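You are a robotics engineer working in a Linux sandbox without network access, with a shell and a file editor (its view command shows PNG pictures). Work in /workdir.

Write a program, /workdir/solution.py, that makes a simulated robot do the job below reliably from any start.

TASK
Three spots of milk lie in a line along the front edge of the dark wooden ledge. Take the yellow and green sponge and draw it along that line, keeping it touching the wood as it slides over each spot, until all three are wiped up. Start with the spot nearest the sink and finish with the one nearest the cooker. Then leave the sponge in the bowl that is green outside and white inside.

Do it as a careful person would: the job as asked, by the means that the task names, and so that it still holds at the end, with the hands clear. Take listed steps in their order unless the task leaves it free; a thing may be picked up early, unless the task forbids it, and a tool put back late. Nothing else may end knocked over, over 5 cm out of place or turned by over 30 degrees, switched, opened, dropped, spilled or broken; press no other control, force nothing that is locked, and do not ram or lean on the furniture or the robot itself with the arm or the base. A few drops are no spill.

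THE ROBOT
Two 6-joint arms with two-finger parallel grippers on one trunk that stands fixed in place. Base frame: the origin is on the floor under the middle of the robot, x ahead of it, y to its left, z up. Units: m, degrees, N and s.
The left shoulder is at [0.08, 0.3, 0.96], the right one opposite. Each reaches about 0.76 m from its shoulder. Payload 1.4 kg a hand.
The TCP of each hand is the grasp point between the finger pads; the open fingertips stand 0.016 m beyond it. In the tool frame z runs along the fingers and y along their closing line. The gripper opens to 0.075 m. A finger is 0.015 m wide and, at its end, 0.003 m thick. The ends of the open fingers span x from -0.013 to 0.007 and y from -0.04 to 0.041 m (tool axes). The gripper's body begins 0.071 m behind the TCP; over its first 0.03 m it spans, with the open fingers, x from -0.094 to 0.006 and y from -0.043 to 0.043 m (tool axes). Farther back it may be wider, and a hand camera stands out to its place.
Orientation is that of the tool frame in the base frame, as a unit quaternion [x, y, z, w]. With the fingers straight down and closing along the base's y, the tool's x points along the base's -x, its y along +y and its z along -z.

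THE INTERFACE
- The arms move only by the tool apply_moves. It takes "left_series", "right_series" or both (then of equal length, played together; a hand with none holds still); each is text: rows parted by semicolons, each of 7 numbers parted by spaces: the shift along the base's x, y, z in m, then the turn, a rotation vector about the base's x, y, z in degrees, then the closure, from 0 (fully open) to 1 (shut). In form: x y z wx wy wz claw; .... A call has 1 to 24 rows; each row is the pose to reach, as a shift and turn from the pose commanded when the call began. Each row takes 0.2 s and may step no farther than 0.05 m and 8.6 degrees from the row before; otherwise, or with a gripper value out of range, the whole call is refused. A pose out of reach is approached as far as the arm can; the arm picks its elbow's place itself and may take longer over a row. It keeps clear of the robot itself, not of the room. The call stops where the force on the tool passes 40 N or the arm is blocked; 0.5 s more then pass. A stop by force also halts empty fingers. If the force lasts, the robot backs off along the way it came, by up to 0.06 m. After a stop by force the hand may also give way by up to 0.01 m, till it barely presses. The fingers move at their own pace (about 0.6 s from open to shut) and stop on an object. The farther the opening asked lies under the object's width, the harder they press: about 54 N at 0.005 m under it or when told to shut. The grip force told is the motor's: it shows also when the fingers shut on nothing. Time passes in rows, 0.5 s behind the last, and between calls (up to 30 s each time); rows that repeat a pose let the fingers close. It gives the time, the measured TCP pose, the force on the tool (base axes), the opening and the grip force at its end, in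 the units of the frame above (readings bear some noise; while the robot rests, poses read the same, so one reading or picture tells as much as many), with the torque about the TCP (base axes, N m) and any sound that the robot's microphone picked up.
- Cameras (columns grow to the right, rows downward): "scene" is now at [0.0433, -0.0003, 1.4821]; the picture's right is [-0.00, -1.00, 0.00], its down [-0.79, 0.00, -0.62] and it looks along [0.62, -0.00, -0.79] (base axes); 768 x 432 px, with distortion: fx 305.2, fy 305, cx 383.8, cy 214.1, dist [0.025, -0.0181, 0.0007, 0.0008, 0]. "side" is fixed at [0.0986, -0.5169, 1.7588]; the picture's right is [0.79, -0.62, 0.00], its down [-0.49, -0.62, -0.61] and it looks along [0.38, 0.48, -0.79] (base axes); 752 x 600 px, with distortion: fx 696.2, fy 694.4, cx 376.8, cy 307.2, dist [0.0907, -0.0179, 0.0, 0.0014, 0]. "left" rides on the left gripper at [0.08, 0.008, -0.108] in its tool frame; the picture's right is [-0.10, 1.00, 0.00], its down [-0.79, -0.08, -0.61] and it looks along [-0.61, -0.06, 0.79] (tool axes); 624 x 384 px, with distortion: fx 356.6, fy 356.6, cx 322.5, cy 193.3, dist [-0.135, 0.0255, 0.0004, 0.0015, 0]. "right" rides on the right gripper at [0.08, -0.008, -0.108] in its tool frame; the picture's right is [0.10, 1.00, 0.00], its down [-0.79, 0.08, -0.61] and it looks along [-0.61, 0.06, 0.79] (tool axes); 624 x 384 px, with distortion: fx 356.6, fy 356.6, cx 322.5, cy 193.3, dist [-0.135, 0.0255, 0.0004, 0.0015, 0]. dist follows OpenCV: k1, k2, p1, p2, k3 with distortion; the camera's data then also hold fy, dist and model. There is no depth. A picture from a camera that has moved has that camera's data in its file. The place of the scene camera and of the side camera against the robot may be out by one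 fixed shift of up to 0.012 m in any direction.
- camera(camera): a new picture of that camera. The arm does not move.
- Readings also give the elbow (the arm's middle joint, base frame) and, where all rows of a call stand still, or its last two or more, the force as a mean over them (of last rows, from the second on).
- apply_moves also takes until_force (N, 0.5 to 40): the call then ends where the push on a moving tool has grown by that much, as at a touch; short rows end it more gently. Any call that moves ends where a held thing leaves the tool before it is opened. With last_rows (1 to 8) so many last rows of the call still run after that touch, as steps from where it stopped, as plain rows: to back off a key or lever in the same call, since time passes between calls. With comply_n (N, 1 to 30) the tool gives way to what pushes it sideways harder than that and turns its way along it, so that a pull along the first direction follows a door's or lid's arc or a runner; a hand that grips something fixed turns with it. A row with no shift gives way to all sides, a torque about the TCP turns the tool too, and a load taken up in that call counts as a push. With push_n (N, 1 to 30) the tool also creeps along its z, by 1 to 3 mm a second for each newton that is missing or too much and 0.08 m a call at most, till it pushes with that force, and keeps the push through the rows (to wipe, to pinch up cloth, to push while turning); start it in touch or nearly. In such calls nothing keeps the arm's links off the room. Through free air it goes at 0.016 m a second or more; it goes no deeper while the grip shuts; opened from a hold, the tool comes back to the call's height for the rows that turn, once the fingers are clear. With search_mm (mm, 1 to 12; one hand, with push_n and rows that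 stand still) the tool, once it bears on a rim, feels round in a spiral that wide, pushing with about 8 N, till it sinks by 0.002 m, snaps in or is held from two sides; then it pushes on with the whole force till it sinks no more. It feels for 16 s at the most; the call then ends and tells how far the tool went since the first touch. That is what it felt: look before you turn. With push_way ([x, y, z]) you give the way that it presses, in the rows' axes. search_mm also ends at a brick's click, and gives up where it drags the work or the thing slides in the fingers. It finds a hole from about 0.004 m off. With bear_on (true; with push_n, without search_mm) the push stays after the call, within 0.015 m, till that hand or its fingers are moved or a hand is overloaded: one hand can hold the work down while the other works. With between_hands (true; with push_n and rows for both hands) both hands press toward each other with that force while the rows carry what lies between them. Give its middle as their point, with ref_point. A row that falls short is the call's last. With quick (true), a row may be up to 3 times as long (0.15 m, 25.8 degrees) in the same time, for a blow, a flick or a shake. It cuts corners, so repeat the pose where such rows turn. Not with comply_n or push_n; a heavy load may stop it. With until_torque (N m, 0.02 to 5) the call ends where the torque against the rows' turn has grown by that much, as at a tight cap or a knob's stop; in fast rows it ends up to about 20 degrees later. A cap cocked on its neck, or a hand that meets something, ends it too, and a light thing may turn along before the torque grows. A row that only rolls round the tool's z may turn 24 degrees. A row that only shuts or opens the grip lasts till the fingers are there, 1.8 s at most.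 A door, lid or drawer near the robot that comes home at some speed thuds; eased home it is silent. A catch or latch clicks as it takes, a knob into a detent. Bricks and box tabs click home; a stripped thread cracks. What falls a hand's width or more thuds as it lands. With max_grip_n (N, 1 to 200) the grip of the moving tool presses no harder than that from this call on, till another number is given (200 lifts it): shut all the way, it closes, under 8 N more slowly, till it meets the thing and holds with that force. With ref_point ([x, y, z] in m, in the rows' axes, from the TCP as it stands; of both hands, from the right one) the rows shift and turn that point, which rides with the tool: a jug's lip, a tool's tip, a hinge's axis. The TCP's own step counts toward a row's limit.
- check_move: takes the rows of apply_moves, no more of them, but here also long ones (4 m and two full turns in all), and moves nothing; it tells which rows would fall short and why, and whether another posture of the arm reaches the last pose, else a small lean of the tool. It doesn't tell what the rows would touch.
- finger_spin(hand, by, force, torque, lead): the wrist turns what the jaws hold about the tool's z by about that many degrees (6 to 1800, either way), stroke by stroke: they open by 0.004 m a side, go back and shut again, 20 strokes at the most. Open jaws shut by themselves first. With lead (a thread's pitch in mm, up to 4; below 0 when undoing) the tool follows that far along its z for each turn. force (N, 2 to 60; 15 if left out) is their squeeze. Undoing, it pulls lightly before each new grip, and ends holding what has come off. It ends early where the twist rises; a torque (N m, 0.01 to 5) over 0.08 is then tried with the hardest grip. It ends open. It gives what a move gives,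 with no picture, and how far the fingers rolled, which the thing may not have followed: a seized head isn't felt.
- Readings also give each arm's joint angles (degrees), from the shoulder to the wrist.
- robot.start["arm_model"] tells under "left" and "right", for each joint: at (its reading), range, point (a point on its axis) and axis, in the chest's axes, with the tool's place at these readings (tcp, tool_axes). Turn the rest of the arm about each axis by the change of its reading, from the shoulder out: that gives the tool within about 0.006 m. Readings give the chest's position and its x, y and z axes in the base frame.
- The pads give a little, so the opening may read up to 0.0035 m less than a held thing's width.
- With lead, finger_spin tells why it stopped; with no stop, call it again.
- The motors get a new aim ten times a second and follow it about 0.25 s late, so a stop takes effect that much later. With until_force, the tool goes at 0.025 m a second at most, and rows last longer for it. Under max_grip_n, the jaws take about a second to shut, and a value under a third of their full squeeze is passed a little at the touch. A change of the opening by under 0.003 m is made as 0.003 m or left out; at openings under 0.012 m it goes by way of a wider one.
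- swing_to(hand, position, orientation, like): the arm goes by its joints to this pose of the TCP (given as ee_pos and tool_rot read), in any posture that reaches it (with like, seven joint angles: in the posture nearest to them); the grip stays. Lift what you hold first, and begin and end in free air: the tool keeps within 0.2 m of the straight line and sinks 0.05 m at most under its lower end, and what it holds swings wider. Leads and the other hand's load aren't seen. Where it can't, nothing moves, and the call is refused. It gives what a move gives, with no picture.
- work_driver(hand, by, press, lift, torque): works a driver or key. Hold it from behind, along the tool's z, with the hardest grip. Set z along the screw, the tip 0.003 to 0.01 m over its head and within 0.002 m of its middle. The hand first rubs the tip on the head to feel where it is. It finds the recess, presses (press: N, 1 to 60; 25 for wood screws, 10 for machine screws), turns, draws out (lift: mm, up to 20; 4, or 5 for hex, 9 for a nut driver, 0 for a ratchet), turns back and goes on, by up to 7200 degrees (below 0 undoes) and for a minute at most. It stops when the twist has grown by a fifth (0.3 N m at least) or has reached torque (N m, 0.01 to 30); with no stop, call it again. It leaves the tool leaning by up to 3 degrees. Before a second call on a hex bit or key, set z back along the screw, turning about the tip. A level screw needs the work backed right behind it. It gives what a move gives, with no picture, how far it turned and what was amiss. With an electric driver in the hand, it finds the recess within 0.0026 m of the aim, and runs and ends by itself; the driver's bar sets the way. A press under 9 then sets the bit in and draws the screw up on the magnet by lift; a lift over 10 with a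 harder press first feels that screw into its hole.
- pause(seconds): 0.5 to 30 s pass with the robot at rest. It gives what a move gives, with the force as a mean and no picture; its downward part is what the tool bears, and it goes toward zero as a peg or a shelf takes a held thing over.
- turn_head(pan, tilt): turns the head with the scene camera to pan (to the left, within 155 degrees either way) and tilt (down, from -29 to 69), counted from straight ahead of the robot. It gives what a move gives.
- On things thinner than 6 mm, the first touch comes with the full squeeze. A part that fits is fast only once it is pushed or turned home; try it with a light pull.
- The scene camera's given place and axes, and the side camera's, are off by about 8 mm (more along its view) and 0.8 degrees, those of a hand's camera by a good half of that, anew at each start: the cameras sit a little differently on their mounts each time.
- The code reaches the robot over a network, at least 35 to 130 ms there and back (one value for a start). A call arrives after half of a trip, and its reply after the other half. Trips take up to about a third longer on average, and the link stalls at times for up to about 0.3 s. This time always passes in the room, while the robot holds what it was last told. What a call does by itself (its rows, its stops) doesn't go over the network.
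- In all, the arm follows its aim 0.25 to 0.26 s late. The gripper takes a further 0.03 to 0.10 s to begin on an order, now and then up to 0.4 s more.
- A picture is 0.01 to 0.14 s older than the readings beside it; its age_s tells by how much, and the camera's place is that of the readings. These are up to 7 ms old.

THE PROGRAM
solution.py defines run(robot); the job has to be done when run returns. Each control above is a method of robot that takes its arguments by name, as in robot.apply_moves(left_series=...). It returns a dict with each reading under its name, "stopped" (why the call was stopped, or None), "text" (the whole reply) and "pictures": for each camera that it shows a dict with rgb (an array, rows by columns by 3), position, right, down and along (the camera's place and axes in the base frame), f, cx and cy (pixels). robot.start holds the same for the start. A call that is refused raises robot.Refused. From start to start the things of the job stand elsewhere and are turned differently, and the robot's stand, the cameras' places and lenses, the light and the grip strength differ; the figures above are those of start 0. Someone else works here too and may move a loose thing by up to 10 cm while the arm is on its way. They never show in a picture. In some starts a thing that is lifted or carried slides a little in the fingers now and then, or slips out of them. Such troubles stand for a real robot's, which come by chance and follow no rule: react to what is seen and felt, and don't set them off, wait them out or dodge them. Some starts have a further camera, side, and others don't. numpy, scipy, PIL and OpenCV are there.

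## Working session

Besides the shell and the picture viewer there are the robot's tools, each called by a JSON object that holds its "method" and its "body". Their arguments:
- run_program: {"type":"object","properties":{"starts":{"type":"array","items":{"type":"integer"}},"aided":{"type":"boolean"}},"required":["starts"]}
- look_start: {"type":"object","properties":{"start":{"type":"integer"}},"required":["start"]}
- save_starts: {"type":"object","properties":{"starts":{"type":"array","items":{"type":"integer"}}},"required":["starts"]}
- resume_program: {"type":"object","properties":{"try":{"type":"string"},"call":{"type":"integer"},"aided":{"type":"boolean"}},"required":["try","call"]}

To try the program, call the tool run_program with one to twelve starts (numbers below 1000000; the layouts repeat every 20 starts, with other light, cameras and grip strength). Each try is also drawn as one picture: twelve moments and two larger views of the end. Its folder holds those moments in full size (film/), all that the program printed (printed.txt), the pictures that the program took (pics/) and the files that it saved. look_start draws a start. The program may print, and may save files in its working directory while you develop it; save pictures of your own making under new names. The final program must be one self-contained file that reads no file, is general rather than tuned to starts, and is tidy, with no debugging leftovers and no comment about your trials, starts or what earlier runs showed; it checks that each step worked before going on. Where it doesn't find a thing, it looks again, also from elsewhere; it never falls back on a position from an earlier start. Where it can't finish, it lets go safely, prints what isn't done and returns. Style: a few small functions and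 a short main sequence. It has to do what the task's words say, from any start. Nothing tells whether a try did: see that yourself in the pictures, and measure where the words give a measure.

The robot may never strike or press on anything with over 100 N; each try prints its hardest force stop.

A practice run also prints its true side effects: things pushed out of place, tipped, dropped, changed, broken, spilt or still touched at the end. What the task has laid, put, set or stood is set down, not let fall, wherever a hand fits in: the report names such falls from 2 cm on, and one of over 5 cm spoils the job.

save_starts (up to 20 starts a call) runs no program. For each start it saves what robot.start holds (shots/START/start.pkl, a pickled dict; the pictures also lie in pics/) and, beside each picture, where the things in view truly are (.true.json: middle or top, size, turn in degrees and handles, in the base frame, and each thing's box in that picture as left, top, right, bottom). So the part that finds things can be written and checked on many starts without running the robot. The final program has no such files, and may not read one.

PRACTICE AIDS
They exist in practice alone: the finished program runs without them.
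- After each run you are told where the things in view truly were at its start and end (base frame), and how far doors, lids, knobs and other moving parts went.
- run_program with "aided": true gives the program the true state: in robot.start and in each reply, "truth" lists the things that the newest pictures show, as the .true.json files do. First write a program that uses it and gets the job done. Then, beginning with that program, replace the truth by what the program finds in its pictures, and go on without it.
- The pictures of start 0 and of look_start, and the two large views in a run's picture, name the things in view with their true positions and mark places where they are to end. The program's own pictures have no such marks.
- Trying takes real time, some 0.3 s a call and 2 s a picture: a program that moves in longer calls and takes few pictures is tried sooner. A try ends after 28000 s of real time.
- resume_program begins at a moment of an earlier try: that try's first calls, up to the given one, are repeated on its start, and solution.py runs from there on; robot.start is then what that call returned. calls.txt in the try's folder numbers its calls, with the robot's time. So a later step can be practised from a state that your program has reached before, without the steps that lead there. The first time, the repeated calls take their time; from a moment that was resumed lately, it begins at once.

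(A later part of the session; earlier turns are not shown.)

```bash
cd /workdir && ls dev && cat dev/p1_vision.py
```

```text
common.py
e1.py
e2.py
fing.py
hand.png
kin.py
lib0.py
m0.png
m12.png
m16.png
m4.png
m8.png
mont.py
ortho.png
p1_vision.py
p2_arm.py
p3_plan.py
t1.py
t2.py
t3.py
t4.py
v.png
"""Wipe three spots of milk off the ledge with the sponge, then leave the sponge in the green bowl.

The left arm wipes and the right arm serves the bowl; the sponge changes hands by being laid on the
ledge. The head camera finds the things, and each hand's own camera guides its fingers round the sponge.
"""
import itertools
import math
from collections import namedtuple

import cv2
import numpy as np
from scipy.optimize import least_squares
from scipy.spatial.transform import Rotation

LEDGE_Z = 0.91
SPONGE_SIZE = np.array([0.098, 0.066, 0.035])
PAD_Z = 0.0085           # where the green pad begins, above the sponge's middle
BOWL_RADIUS = 0.074
RIM_Z = LEDGE_Z + 0.068
JAW = 0.075
UP = np.array([0.0, 0.0, 1.0])

Pose = namedtuple("Pose", "p R")
Sponge = namedtuple("Sponge", "p yaw rest")      # p: on the ledge under its middle; rest: its roll, 0 with the pad up


class Setback(Exception):
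    """A step did not work; the job goes on from a fresh look."""


# ---------------------------------------------------------------- geometry

def turn(axes, *degrees):
    """Rotations about the named axes; the angles may be arrays."""
    angles = np.stack(np.broadcast_arrays(*degrees), -1)
    flat = Rotation.from_euler(axes, angles.reshape(-1, len(axes)), degrees=True).as_matrix()
    return flat.reshape(angles.shape[:-1] + (3, 3))


def rotvec(R):
    return Rotation.from_matrix(R).as_rotvec(degrees=True)


def from_rotvec(w):
    return Rotation.from_rotvec(w, degrees=True).as_matrix()


def tool(yaw, lean, roll=0.0):
    """Fingers down, leaning forward by lean, then rolled about the heading and turned to yaw."""
    return turn("ZXY", yaw, roll, -lean) * [-1, 1, -1]


def tool_angles(R):
    yaw, roll, back = Rotation.from_matrix(R * [-1, 1, -1]).as_euler("ZXY", degrees=True)
    return np.array([yaw, -back, roll])


def rotate(R, v):
    return np.einsum("...ij,...j->...i", R, v)


def moved(pose, shift):
    return Pose(pose.p + shift, pose.R)


def heading(yaw):
    return np.array([math.cos(math.radians(yaw)), math.sin(math.radians(yaw)), 0.0])


def bearing(way):
    return math.degrees(math.atan2(way[1], way[0]))


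def on_ledge(point):
    return np.array([point[0], point[1], LEDGE_Z])


def flat_distance(a, b):
    return np.linalg.norm((np.asarray(a) - b)[..., :2], axis=-1)


def cube(reach, count):
    return np.stack(np.meshgrid(*[np.linspace(-reach, reach, count)] * 3), -1).reshape(-1, 3)


def sponge_pose(sponge):
    return Pose(sponge.p + UP * sponge_size(sponge.rest)[2] / 2, turn("ZX", sponge.yaw, sponge.rest))


def sponge_size(rest):
    """Length, width and height of the sponge as it lies."""
    return np.abs(turn("x", rest)) @ SPONGE_SIZE


# ---------------------------------------------------------------- pictures

class View:
    """A picture with its camera model; mount replaces the camera's given pose."""

    def __init__(self, picture, mount=None):
        self.rgb = picture["rgb"].astype(np.float32)
        axes = np.column_stack([picture[k] for k in ("right", "down", "along")])
        self.pose = mount or Pose(np.array(picture["position"], float), axes)
        self.focal = np.array([picture["f"], picture.get("fy", picture["f"])])
        self.centre = np.array([picture["cx"], picture["cy"]])
        self.dist = picture.get("dist", np.zeros(5))

    def project(self, points):
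        local = (points - self.pose.p) @ self.pose.R
        x, y = np.moveaxis(local[..., :2] / np.maximum(local[..., 2:], 1e-3), -1, 0)
        k1, k2, p1, p2, k3 = self.dist
        r = np.minimum(x * x + y * y, 2.5)
        gain = 1 + r * (k1 + r * (k2 + r * k3))
        bent = [x * gain + 2 * p1 * x * y + p2 * (r + 2 * x * x), y * gain + p1 * (r + 2 * y * y) + 2 * p2 * x * y]
        return np.stack(bent, -1) * self.focal + self.centre

    def sample(self, image, points):
        """The image's values at a two-dimensional array of points in space."""
        uv = self.project(points).astype(np.float32)
        return cv2.remap(image, uv[..., 0], uv[..., 1], cv2.INTER_LINEAR)

    def colours(self, grey=None):
        """Masks of green and yellow, balanced on the grey points or else on the bright parts."""
        log = np.log(cv2.GaussianBlur(self.rgb, (0, 0), 0.8) + 6)
        tint = np.dstack([log[..., 1] - log[..., 0], log[..., 1] - log[..., 2]])
        if grey is None:
            neutral = tint[(self.rgb.max(2) < 240) & (self.rgb.mean(2) > np.percentile(self.rgb.mean(2), 70))]
        else:
            neutral = self.sample(tint, grey[None])[0]
        over_red, over_blue = np.moveaxis(tint - np.median(neutral, axis=0), -1, 0)
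        green = (over_red > 0.13) & (over_blue > 0.04)
        yellow = ~green & (over_blue > 0.40) & (over_red > -0.28)
        glaze = green & (over_red > 0.5) & (over_blue > 0.55)
        return green.astype(np.uint8), yellow.astype(np.uint8), glaze.astype(np.uint8)


def table_grid(z, step=0.002):
    """Points at height z over the space before the robot."""
    x, y = np.meshgrid(np.arange(0.28, 0.84, step), np.arange(-0.56, 0.62, step), indexing="ij")
    return np.dstack([x, y, np.full(x.shape, z)])


def blobs(mask):
    count, labels, stats, _ = cv2.connectedComponentsWithStats(mask.astype(np.uint8))
    return [labels == i for i in range(1, count) if stats[i, cv2.CC_STAT_AREA] > 20]


def finger_edges():
    """Points on the edges of the open fingers, and the edges' directions, in the tool frame."""
    outer = [(6, 3.1, 14), (6, 4.8, 4), (6, 6.2, -4), (6, 8, -12), (6, 15.8, -30), (6, 23.3, -49), (6, 24.1, -57)]
    inner = [(-9.2, 0, 13), (-21.1, 0, 0), (-29.3, 0, -15), (-37.3, 0, -30), (-49.4, 0, -45)]
    root, tip = [(6, 3, -59.5), (6, 21, -59.5)], [(6, 0, 16), (6, 3, 16)]
    points, ways = [], []
    for (line, count), side in itertools.product(((outer, 5), (inner, 7), (root, 10), (tip, 4)), (1, -1)):
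        line = (np.array(line) / 1000 + [0, JAW / 2, 0]) * [1, side, 1]
        for a, b in zip(line, line[1:]):
            points += [a + (b - a) * (k + 0.5) / count for k in range(count)]
            ways += [(b - a) / np.linalg.norm(b - a)] * count
    return np.array(points), np.array(ways)


def fit_mount(view):
    """The hand camera's true pose in the tool frame, from where it sees the open fingers."""
    points, ways = finger_edges()
    along = view.project(points + 0.001 * ways) - view.project(points)
    tx, ty = (along / np.linalg.norm(along, axis=1, keepdims=True)).T[..., None]
    shift = np.zeros(3)
    for blur, reach, count in ((2.0, 0.016, 21), (1.2, 0.0018, 7), (1.2, 0.0006, 7)):
        r, g, b = cv2.split(cv2.GaussianBlur(np.log(view.rgb + 12), (0, 0), blur))
        image = np.dstack([(r + g + b) / 3, 2 * (r - b), 2 * (r - g)]) * blur / 8
        shifts = shift + cube(reach, count)
        gx, gy = (view.sample(cv2.Sobel(image, -1, *d), points - shifts[:, None]) for d in ((1, 0), (0, 1)))
        edge = np.maximum(np.linalg.norm(gx * ty - gy * tx, axis=2) - np.linalg.norm(gx * tx + gy * ty, axis=2), 0)
        shift = shifts[(edge / (edge + 0.05)).mean(1).argmax()]
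    return Pose(view.pose.p + shift, view.pose.R)


def sponge_slab(low, high):
    """Surface points of the sponge between two heights, in its own frame."""
    corner, edge = 0.008, 0.003
    angle = np.radians(np.arange(7.5, 360, 15))
    way = np.column_stack([np.cos(angle), np.sin(angle)])
    rings = []
    for z in (low, low + edge / 3, low + edge, high - edge, high - edge / 3, high):
        inset = edge - math.sqrt(max(edge ** 2 - max(abs(z) - SPONGE_SIZE[2] / 2 + edge, 0) ** 2, 0))
        ring = np.sign(way) * (SPONGE_SIZE[:2] / 2 - corner) + way * (corner - inset)
        rings.append(np.column_stack([ring, np.full(len(ring), z)]))
    return np.vstack(rings)


class SpongeFit:
    """Lays the sponge's outline, and that of its layer nearer the camera, on the picture's colours."""

    def __init__(self, view, grey=None):
        green, yellow, glaze = view.colours(grey)
        green &= 1 - cv2.morphologyEx(glaze, cv2.MORPH_OPEN, np.ones((9, 9), np.uint8))
        half = SPONGE_SIZE[2] / 2
        self.view, self.mask = view, cv2.morphologyEx(green | yellow, cv2.MORPH_CLOSE, np.ones((3, 3), np.uint8))
        self.whole = sponge_slab(-half, half), self.signed_distance(self.mask)
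        self.pad = sponge_slab(PAD_Z, half), self.signed_distance(green)
        self.foam = sponge_slab(-half, PAD_Z), self.signed_distance(yellow)

    @staticmethod
    def signed_distance(mask):
        inside, outside = (cv2.distanceTransform(m, cv2.DIST_L2, 5) for m in (mask, 1 - mask))
        return cv2.GaussianBlur(np.where(mask > 0, 0.5 - inside, outside - 0.5), (0, 0), 0.7) - 100

    def outlines(self, pose):
        layer = self.pad if (self.view.pose.p - pose.p) @ pose.R[:, 2] > PAD_Z else self.foam
        for points, distance in (self.whole, layer):
            uv = self.view.project(points @ pose.R.T + pose.p)
            hull = cv2.convexHull(uv.astype(np.float32), returnPoints=False).ravel()
            hull = np.r_[hull, hull[0]]
            way = np.r_[0, np.cumsum(np.linalg.norm(np.diff(uv[hull], axis=0), axis=1))]
            marks = np.linspace(0, way[-1], 70, endpoint=False)
            yield np.column_stack([np.interp(marks, way, c) for c in points[hull].T]), distance

    def misfit(self, outlines, R, places):
        """Pixels from each outline point to its colour's border, for each of the places."""
        return np.hstack([self.view.sample(d, o @ R.T + places[:, None]) + 100 for o, d in outlines])

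    def search(self, guesses, shifts, blur):
        """The best of the guessed poses, each tried with all shifts."""
        found = []
        for pose in guesses:
            cost = np.minimum(np.abs(self.misfit(self.outlines(pose), pose.R, pose.p + shifts)), blur).mean(1)
            found.append((cost.min(), Pose(pose.p + shifts[cost.argmin()], pose.R)))
        return min(found, key=lambda f: f[0])[1]

    def refine(self, guess, shift_spread, turn_spread, pixels):
        """The fitted pose, and the share of its outline that lies on the borders."""
        spread, x = np.r_[shift_spread, turn_spread], np.zeros(6)

        def posed(x):
            return Pose(guess.p + x[:3] * spread[:3], from_rotvec(x[3:] * spread[3:]) @ guess.R)

        def residuals(x, outlines, scale):
            pose = posed(x)
            e = self.misfit(outlines, pose.R, pose.p[None])[0] / scale
            return np.r_[e / np.sqrt(1 + e * e), 0.7 * x]

        def slopes(x, *args):
            return np.column_stack([(residuals(x + d, *args) - residuals(x - d, *args)) / 0.06 for d in 0.03 * np.eye(6)])

        for scale in (4 * pixels, 2 * pixels, pixels):
            outlines = list(self.outlines(posed(x)))
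            x = least_squares(residuals, x, slopes, args=(outlines, scale), max_nfev=15).x
        pose = posed(x)
        return pose, np.mean(np.abs(self.misfit(outlines, pose.R, pose.p[None])) < 1.5 * pixels)


def find_sponge(view):
    """The sponge as it lies on the ledge, on whichever side, or None."""
    fit, grid = SpongeFit(view), table_grid(LEDGE_Z + 0.025)
    green, yellow = (view.sample(mask, grid) > 0 for mask in view.colours()[:2])
    shifts = np.unique(cube(0.016, 9) * [1, 1, 0], axis=0)
    best, best_share = None, 0.6
    for blob in blobs(view.sample(fit.mask, grid)):
        if not 600 < blob.sum() < 5000 or (blob & yellow).sum() < 40 or (blob & green).sum() < 40:
            continue
        for rest in (0, 180, 90):
            place = on_ledge(grid[blob].mean(0))
            guesses = [sponge_pose(Sponge(place, yaw, rest)) for yaw in range(0, 360 if rest == 90 else 180, 10)]
            pose, share = fit.refine(fit.search(guesses, shifts, 4), [0.02, 0.02, 1e-4], [0.1, 0.1, 15], 1.0)
            if share > best_share:
                best, best_share = Sponge(on_ledge(pose.p), bearing(pose.R[:, 0]), rest), share
    return best


def track_sponge(view, pose):
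    """How far sideways of this pose the head camera sees the sponge, or None if too little of it shows."""
    fit = SpongeFit(view)
    guess = fit.search([pose], np.unique(cube(0.04, 21) * [1, 1, 0], axis=0), 3)
    seen, share = fit.refine(guess, [0.01, 0.01, 1e-4], [1, 1, 3], 1.0)
    return (seen.p - pose.p) * [1, 1, 0] if share > 0.45 else None


def find_bowl(view):
    """The middle of the bowl's rim, a circle with white within and green below it, or None."""
    grid = table_grid(RIM_Z)
    green = view.colours()[0]
    light = np.log(view.rgb.min(2) + 10)
    white = ((view.rgb.min(2) > 0.75 * view.rgb.max(2)) & (view.rgb.min(2) > 60)).astype(np.float32)
    near = cv2.dilate(view.sample(green, grid), np.ones((41, 41), np.uint8), iterations=2) > 0
    centres = grid[::2, ::2][near[::2, ::2]][:32000]
    ways = np.array([heading(a) for a in range(0, 360, 6)])
    for _ in range(2):
        if not len(centres):
            return None
        inner, outer = (centres[:, None] + ways * (BOWL_RADIUS + d) for d in (-0.004, 0.004))
        step = np.clip(view.sample(light, inner) - view.sample(light, outer), 0, 0.5) * 2 * view.sample(white, inner)
        crescent = (step * view.sample(green.astype(np.float32), outer)).mean(1)
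        score = step.mean(1) + 2 * crescent
        best = score.argmax()
        centre, centres = centres[best], centres[best] + np.unique(cube(0.004, 9) * [1, 1, 0], axis=0)
    return centre if crescent[best] > 0.06 and score[best] > 0.45 else None


def sponge_in_bowl(view, bowl):
    grid = table_grid(RIM_Z)
    green, yellow, _ = view.colours()
    return (view.sample(green | yellow, grid)[flat_distance(grid, bowl) < BOWL_RADIUS - 0.006] > 0).mean() > 0.2


def find_milk(view):
    """White patches with dark wood all round them, as arrays of their points, the leftmost first."""
    grid = table_grid(LEDGE_Z)
    top = view.sample(view.rgb, grid)
    pale, warmth = top.min(2), (top[..., 0] + 4) / (top[..., 2] + 4)
    ground = cv2.medianBlur(pale.astype(np.uint8), 61).astype(np.float32)
    patches = []
    for blob in blobs((pale > 1.4 * ground + 12) & (pale > 0.7 * top.max(2)) & (warmth < 1.15)):
        inner, outer = (cv2.dilate(blob.astype(np.uint8), np.ones((k, k), np.uint8)) > 0 for k in (7, 21))
        ring = outer & ~inner
        on_wood = np.percentile(warmth[ring], 25) > np.median(warmth[blob]) + 0.06
        plain = np.percentile(pale[ring], 80) < min(0.7 * np.median(pale[blob]), 1.7 * np.percentile(pale[ring], 20))
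        if on_wood and plain and np.ptp(grid[blob], axis=0).max() < 0.1:
            patches.append(grid[blob])
    return sorted(patches, key=lambda patch: -patch[:, 1].mean())


def find_spots(view):
    """The middles of the three spots in a line, from the sink on the left to the cooker, or None."""
    middles = [(p.min(0) + p.max(0)) / 2 for p in find_milk(view) if len(p) > 150]
    lines = [np.array(three) for three in itertools.combinations(middles, 3)]
    lines = [line for line in lines if np.ptp(line[:, 0]) < 0.06 and np.ptp(line[:, 1]) < 0.4]
    return min(lines, key=lambda line: flat_distance(line[1], line.mean(0)), default=None)
```

```bash
cd /workdir && cat dev/p2_arm.py
```

```text
# ---------------------------------------------------------------- the arms

# Balls (x, y, z, radius) in the tool frame that cover the open hand: first its fingertips, last its camera.
HAND = np.array([(x, side * y, z, r) for x, y, z, r in [
    (0.007, 0.040, 0.016, 0), (-0.013, 0.040, 0.016, 0), (0.006, 0.046, -0.012, 0), (0.006, 0.054, -0.03, 0),
    (0.006, 0.062, -0.05, 0), (0.006, 0.062, -0.07, 0), (-0.035, 0.045, -0.02, 0), (-0.06, 0.055, -0.05, 0),
    (-0.094, 0.062, -0.075, 0), (0.04, 0, -0.12, 0.01), (0.092, 0.008, -0.124, 0.018)] for side in (1, -1)])
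FINGER_GREY = np.array([(0.006, y, z) for y in (-0.048, -0.044, 0.044, 0.048) for z in np.linspace(-0.05, -0.03, 8)])


def bowl_gap(points, bowl, hollow=False):
    """How far the points are from the bowl, taken as a half ball."""
    out, up = flat_distance(points, bowl), points[..., 2] - RIM_Z
    wall = np.hypot(out, up) - BOWL_RADIUS
    if hollow:
        return np.where(up > 0, np.hypot(out - BOWL_RADIUS, up), np.abs(wall))
    return np.where(up > 0, np.hypot(np.maximum(out - BOWL_RADIUS, 0), up), wall)


class Arm:
    """One arm. Poses are given as the head camera sees the room; offset and twist lead from there to the readings."""

    def __init__(self, robot, side):
        self.robot, self.side, self.reply = robot, side, robot.start
        self.offset, self.twist = np.zeros(3), np.eye(3)
        self.aim, self.claw, self.held = self.reading, 0.0, None
        self.learn_links(robot.start["arm_model"][side], np.array(robot.start["chest position"]))
        picture = robot.start["pictures"].get(side) or self.picture()
        given, hand = View(picture).pose, self.reading
        self.mount = fit_mount(View(picture, Pose(hand.R.T @ (given.p - hand.p), hand.R.T @ given.R)))
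        self.home = Pose(np.array([0.25, 0.48, 1.02]), tool(30, 20)) if side == "left" else \
            Pose(np.array([0.27, -0.40, 1.02]), tool(-10, 20))

    def learn_links(self, model, chest):
        point, swing_axis = np.array(model["point"]) + chest, np.array(model["axis"][5])
        hand = Pose(np.array(model["tcp"]) + chest, np.array(model["tool_axes"]).T)
        wrist = point[5] + swing_axis * ((point[6] - point[5]) @ swing_axis)
        self.base, self.shoulder = np.r_[point[0, :2], point[1, 2]], flat_distance(point[0], point[1])
        self.links = np.linalg.norm([point[3] - point[1], point[4] - point[3], wrist - point[4]], axis=1)
        self.wrist = hand.R.T @ (wrist - hand.p)
        at, limits = (np.array(model[key])[[1, 3, 4, 5, 6]] for key in ("at", "range"))
        self.limits = limits + (self.joints(hand)[0] - at)[:, None]

    def joints(self, pose):
        """Angles of the five joints beyond the first, and how much the arm lacks of full stretch."""
        upper, fore, last = self.links
        wrist = pose.p + rotate(pose.R, self.wrist) - self.base
        far = np.hypot(wrist[..., 0], wrist[..., 1])
        out, x, z = wrist * [1, 1, 0] / far[..., None], pose.R[..., 0], pose.R[..., 2]
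        pitch = np.arctan2((z * out).sum(-1), -z[..., 2])
        swing = np.arcsin(np.clip((z * np.cross(UP, out)).sum(-1), -1, 1))
        roll = np.arccos(np.clip(-(x * out).sum(-1) * np.cos(pitch) - x[..., 2] * np.sin(pitch), -1, 1))
        r, h = far - self.shoulder - last * np.sin(pitch), wrist[..., 2] + last * np.cos(pitch)
        bend = np.arccos(np.clip((r * r + h * h - upper ** 2 - fore ** 2) / (2 * upper * fore), -1, 1))
        lift = np.arctan2(r, h) - np.arctan2(fore * np.sin(bend), upper + fore * np.cos(bend))
        angles = np.stack(np.broadcast_arrays(lift, bend, np.pi - pitch - lift - bend, swing, roll), -1)
        return np.degrees(angles), upper + fore - np.hypot(r, h)

    def inward(self, point):
        way = (self.base - point) * [1, 1, 0]
        return way / np.linalg.norm(way, axis=-1, keepdims=True)

    def room(self, pose, bowl, hollow=False, floor=None):
        """What these poses have to spare, in metres, of reach and of clearance; below zero they won't do."""
        angles, slack = self.joints(self.as_read(pose))
        spare = np.minimum(angles - self.limits[:, 0], self.limits[:, 1] - angles).min(-1) - 3
        points = pose.p[..., None, :] + HAND[:, :3] @ np.swapaxes(pose.R, -1, -2)
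        heights = points[..., 2] - HAND[:, 3]
        clear = heights[..., -2:].min(-1) - LEDGE_Z - 0.008 if floor is None else heights.min(-1) - floor
        if bowl is not None:
            clear = np.minimum(clear, (bowl_gap(points, bowl, hollow) - HAND[:, 3]).min(-1))
        return np.minimum(np.minimum(slack - 0.005, spare * 0.002), clear)

    @property
    def reading(self):
        return Pose(np.array(self.reply[self.side + "_ee_pos"]),
                    Rotation.from_quat(self.reply[self.side + "_tool_rot"]).as_matrix())

    @property
    def pose(self):
        return Pose(self.reading.p - self.offset, self.twist @ self.reading.R)

    @property
    def gripping(self):
        return self.reply[self.side + "_gripper_force"] > 2 and self.reply[self.side + "_gripper_width"] > 0.008

    def as_read(self, pose):
        return Pose(pose.p + self.offset, self.twist.T @ pose.R)

    def picture(self):
        return self.robot.camera(camera=self.side)["pictures"][self.side]

    def play(self, poses):
        """Sends readings' poses as rows; a stop or a lost sponge is a setback."""
        for first in range(0, len(poses), 22):
            part = poses[first:first + 22]
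            rows = [np.r_[pose.p - self.aim.p, rotvec(pose.R @ self.aim.R.T), self.claw] for pose in part]
            series = "; ".join(" ".join(f"{value:.5f}" for value in row) for row in rows)
            self.reply = self.robot.apply_moves(**{self.side + "_series": series})
            self.aim = self.reading if self.reply["stopped"] else part[-1]
            if self.held and not self.gripping:
                self.held = None
                raise Setback("the sponge slipped out of the fingers")
            if self.reply["stopped"]:
                raise Setback(self.reply["stopped"])

    def move(self, *goals, step=0.03):
        corners = [self.aim] + [self.as_read(goal) for goal in goals]
        self.play([pose for a, b in zip(corners, corners[1:]) for pose in between(a, b, step)])

    def settle(self, goal, step=0.015):
        """Moves to the goal and makes up for what the soft joints leave it short by."""
        self.move(goal, step=step)
        goal = self.as_read(goal)
        for _ in range(3):
            miss = goal.p - self.reading.p
            if np.linalg.norm(miss) < 0.002 or np.linalg.norm(self.aim.p + miss - goal.p) > 0.02:
                break
            self.play([moved(self.aim, miss)] * 2)

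    def travel(self, goal, bowl, floor):
        """Moves to the goal by the shortest way that is within reach and clear of the bowl and the floor height."""
        start = self.pose

        def detours(pose):
            return [[]] + [[moved(pose, UP * up + self.inward(pose.p) * back)]
                           for up, back in ((0.03, 0.04), (0, 0.08), (0.05, 0.1), (0.03, 0.16))]

        def merit(way):
            corners = [start] + way
            poses = Pose(*map(np.array, zip(*(p for a, b in zip(corners, corners[1:]) for p in between(a, b, 0.015)))))
            room = self.room(poses, bowl, floor=floor)
            if self.held and bowl is not None:
                room = np.minimum(room, bowl_gap(held_corners(poses, self.held), bowl).min(-1))
            return -np.maximum(0.015 - room, 0).sum() - 0.002 * len(room)

        self.move(*max((a + b + [goal] for a in detours(start) for b in detours(goal)), key=merit))

    def set_jaws(self, width):
        self.claw = 1 - width / JAW
        self.play([self.aim] * 3)

    def sight(self, sponge, reach):
        """Sees the sponge with the hand camera, and so learns where the hand truly is."""
        lying, hand = sponge_pose(sponge), self.pose
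        fit = SpongeFit(View(self.picture(), self.mount), FINGER_GREY)
        guess = Pose(hand.R.T @ (lying.p - hand.p), hand.R.T @ lying.R)
        seen, share = fit.refine(fit.search([guess], cube(reach, 15), 15), [0.02] * 3, [4] * 3, 1.5)
        R = lying.R @ seen.R.T
        offset, twist = self.reading.p - lying.p + R @ seen.p, R @ self.reading.R.T
        if share < 0.55 or np.linalg.norm(rotvec(twist)) > 12 or np.linalg.norm(offset) > 0.06:
            raise Setback("the sponge does not lie where it was seen")
        self.offset, self.twist = offset, twist


def between(a, b, step):
    """Poses from a (left out) to b, close enough to be rows."""
    first, last = tool_angles(a.R), tool_angles(b.R)
    count = max(1, math.ceil(np.linalg.norm(b.p - a.p) / step), math.ceil(np.abs(last - first).sum() / 7))
    shares = np.arange(1, count + 1)[:, None] / count
    return [Pose(*pair) for pair in zip(a.p + (b.p - a.p) * shares, tool(*(first + (last - first) * shares).T))]
```

```bash
cd /workdir && cat dev/p3_plan.py && cat dev/t4.py
```

```text
# ---------------------------------------------------------------- choosing grips and places

LIFT = 0.03
Grip = namedtuple("Grip", "p R cost")            # the tool's pose against the lying sponge; arrays hold many
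Held = namedtuple("Held", "grip sponge")         # with the sponge as it lay when it was taken


def make_grips():
    lean, roll, back = np.array(list(itertools.product(
        (0, 10, 18, 24, 30, 34, 38, 42, 45), (0, -5, 5, -10, 10, -14, 14), (0, 0.01, 0.02)))).T
    R = tool(0, lean, roll)
    height = 0.007 - np.abs(roll) * 0.0003 - (R[:, 2] @ HAND[:4, :3].T).min(1)
    cost = np.abs(roll) / 8 + back / 0.025 + np.abs(lean - 28) / 60 + np.maximum(lean - 38, 0) / 12
    return Grip(np.column_stack([-0.004 - back, 0 * back, height]), R, cost)


GRIPS = make_grips()
UPRIGHT = np.abs(GRIPS.R[:, 2, 1]) < 0.1         # grips whose jaws are nearly level


def nth(grips, index):
    return Grip(*(field[index] for field in grips))


def hand_at(grip, place, yaw, pitch=0.0):
    """The tool's pose that has the sponge over this place, its far end raised by pitch."""
    R, middle = turn("ZY", yaw, -pitch), UP * SPONGE_SIZE[2] / 2
    return Pose(place + middle + rotate(R, grip.p - middle), R @ grip.R)


def held_sponge(hand, held):
    """The pose of the held sponge's middle."""
    R = hand.R @ held.grip.R.T
    return Pose(hand.p + rotate(R, UP * sponge_size(held.sponge.rest)[2] / 2 - held.grip.p),
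                R @ turn("x", held.sponge.rest))


def held_corners(hand, held):
    pose = held_sponge(hand, held)
    return pose.p[..., None, :] + cube(0.47, 2) * SPONGE_SIZE @ np.swapaxes(pose.R, -1, -2)


def poised(grasp, rest=0):
    """Drawn back along the fingers till their tips are just over the sponge."""
    along = grasp.R[..., 2]
    return moved(grasp, along / along[..., 2:] * (sponge_size(rest)[2] - 0.001))


def raised(arm, pose, height=LIFT):
    return moved(pose, UP * height + arm.inward(pose.p) * 0.03)


def strain(room):
    """The cost of having little room."""
    return np.where(room < 0, np.inf, 50 * np.maximum(0.025 - room, 0))


def grasp_cost(arm, grips, place, yaw, bowl, rest=0):
    """The cost of taking or laying the sponge at this place and yaw."""
    grasp = hand_at(grips, place, yaw)
    stages = grasp, poised(grasp, rest), raised(arm, poised(grasp, rest), 0.025), raised(arm, grasp)
    return grips.cost + strain(np.min([arm.room(stage, bowl) for stage in stages], axis=0))


def stroke(spots, yaw):
    """The sponge's places from before the first spot to beyond the last."""
    way = (spots[-1] - spots[0]) / np.linalg.norm(spots[-1] - spots[0])
    lead = way * (0.078 + 0.0004 * abs(yaw))
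    return np.array([spots[0] - lead, *spots, spots[-1] + 0.85 * lead])


def wipe_costs(arm, grips, spots, bowl):
    """The costs of wiping with these grips, and the sponge's yaw for each row of them."""
    yaws = np.array([0, -10, -20, -30])
    rooms = [arm.room(hand_at(grips, stroke(spots, yaw)[:, None], yaw), bowl).min(0) for yaw in yaws]
    return strain(np.array(rooms)) + np.abs(yaws)[:, None] / 100, yaws


def in_bowl(grips, bowl, yaw, pitch):
    """The tool's poses with the sponge just over the rim, and with it resting in the bowl."""
    over = bowl + UP * (0.018 + 0.0007 * pitch)
    return hand_at(grips, over, yaw, pitch), hand_at(grips, bowl - UP * 0.042, yaw, pitch)


def bowl_costs(arm, grips, bowl):
    """The costs of serving the bowl with these grips, and the sponge's yaw and pitch for each row of them."""
    ways = np.array(list(itertools.product((0, -20, 20), (0, 5, 10, 15, 20)))) + [bearing(-arm.inward(bowl)), 0]
    costs = [strain(np.min([arm.room(pose, bowl, hollow=True) for pose in in_bowl(grips, bowl, *way)], axis=0))
             + way[1] / 25 + abs(way[0] - ways[0, 0]) / 100 for way in ways]
    return np.reshape(costs, (len(ways), -1)), ways


def best_grasp(arm, scene, use_cost):
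    """The cheapest way to take the sponge where it lies, as its cost, the grip and the sponge seen from that end."""
    sponge = scene.sponge
    ends = sponge._replace(yaw=(sponge.yaw + 180) % 360 - 180), \
        sponge._replace(yaw=sponge.yaw % 360 - 180, rest=-sponge.rest)
    costs = np.array([grasp_cost(arm, GRIPS, end.p, end.yaw, scene.bowl, end.rest) + use_cost for end in ends])
    end, index = np.unravel_index(costs.argmin(), costs.shape)
    return costs.min(), Held(nth(GRIPS, index), ends[end])


def handover_places(taker, use_cost, scene, origin):
    """Free places on the ledge, with yaws, and what it costs the taker to get the sponge from each."""
    x, y, yaw = np.array(list(itertools.product(
        scene.spots[:, 0].mean() + np.array([-0.01, 0.02, 0.05, 0.08]),
        np.arange(-0.16, 0.17, 0.02), range(-50, 51, 10)))).T
    places = np.column_stack([x, y, np.full(len(x), LEDGE_Z)])
    free = flat_distance(places, scene.bowl) > 0.15
    for spot in scene.milk:
        free &= flat_distance(places, spot) > 0.105
    places, yaw = places[free], yaw[free]
    usable = np.isfinite(use_cost)
    costs = grasp_cost(taker, nth(GRIPS, usable), places[:, None], yaw[:, None], scene.bowl) + use_cost[usable]
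    return places, yaw, costs.min(1, initial=np.inf) + 2 * flat_distance(places, origin)


def best_handover(giver, grip, offers, bowl):
    """The cheapest of these places that the giver can serve with this grip: cost, place and yaw."""
    places, yaws, costs = offers
    costs = costs + grasp_cost(giver, grip, places, yaws, bowl)
    if not np.isfinite(costs).any():
        return np.inf, None, None
    return costs.min(), places[costs.argmin()], yaws[costs.argmin()]
import time,types
exec(open('p1_vision.py').read()+open('p2_arm.py').read()+open('p3_plan.py').read())
from common import load,truth
Scene=namedtuple('Scene','sponge bowl spots milk')
def desc(g): return '(l%2.0f r%3.0f b%2.0f)'%(*tool_angles(g.R)[1:],-g.p[0]*1e3-4)
for s in range(20):
    d=load(s);robot=types.SimpleNamespace(start=d);L,R=Arm(robot,'left'),Arm(robot,'right');v=View(d['pictures']['scene'])
    if s==0:
        for a,p,ang,q in ((R,[0.4415,-0.0347,0.9363],[5.6,20.6,0.6],[35.7,35.4,0.0,67.7,58.5,99.6,28.6]),(L,[0.3863,-0.0433,0.9829],[6.1,33.,-0.8],[51.8,33.7,0.0,61.8,64.9,117.1,53.3])):
            j,sl=a.joints(Pose(np.array(p),tool(*ang)));print(j-a.limits[:,0]+np.array(d['arm_model'][a.side]['range'])[[1,3,4,5,6],0],sl,q)
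    sp=find_sponge(v);b=find_bowl(v);m=[p.mean(0) for p in find_milk(v) if len(p)>450 and p[:,0].mean()>.4];spots=m[-1]+np.array([[0,.24,0],[0,.12,0],[0,0,0]])
    sc=Scene(sp,b,spots,spots);t0=time.time()
    wc,_=wipe_costs(L,GRIPS,spots,b);wc=np.where(UPRIGHT,wc.min(0),np.inf);bc=np.where(UPRIGHT,bowl_costs(R,GRIPS,b)[0].min(0),np.inf)
    c,h=best_grasp(L,sc,wc);row='%2d direct %.2f %s'%(s,c,desc(h.grip))
    off=handover_places(L,wc,sc,sp.p)
    for a in (L,R):
        c,h=best_grasp(a,sc,0);c2,pl,yw=best_handover(a,h.grip,off,b)
        row+=' |%s %.2f %s y%4.0f'%(a.side[0],c,desc(h.grip),h.sponge.yaw)+(' ->%.2f %s %d'%(c2,pl[:2].round(2),yw) if pl is not None and np.isfinite(c) else '')
    i=(wc+GRIPS.cost).argmin();row+=' |wipe %.2f %s'%((wc+GRIPS.cost)[i],desc(nth(GRIPS,i)))
    c2,pl,yw=best_handover(L,nth(GRIPS,i),handover_places(R,bc,sc._replace(milk=[]),spots[2]-[0,.07,0]),b);row+=' ->%.2f %s %s'%(c2,None if pl is None else pl[:2].round(2),yw)
    i=(bc+GRIPS.cost).argmin();row+=' |bowl %.2f %s'%((bc+GRIPS.cost)[i],desc(nth(GRIPS,i)))
    print(row,'%.1fs'%(time.time()-t0))
```

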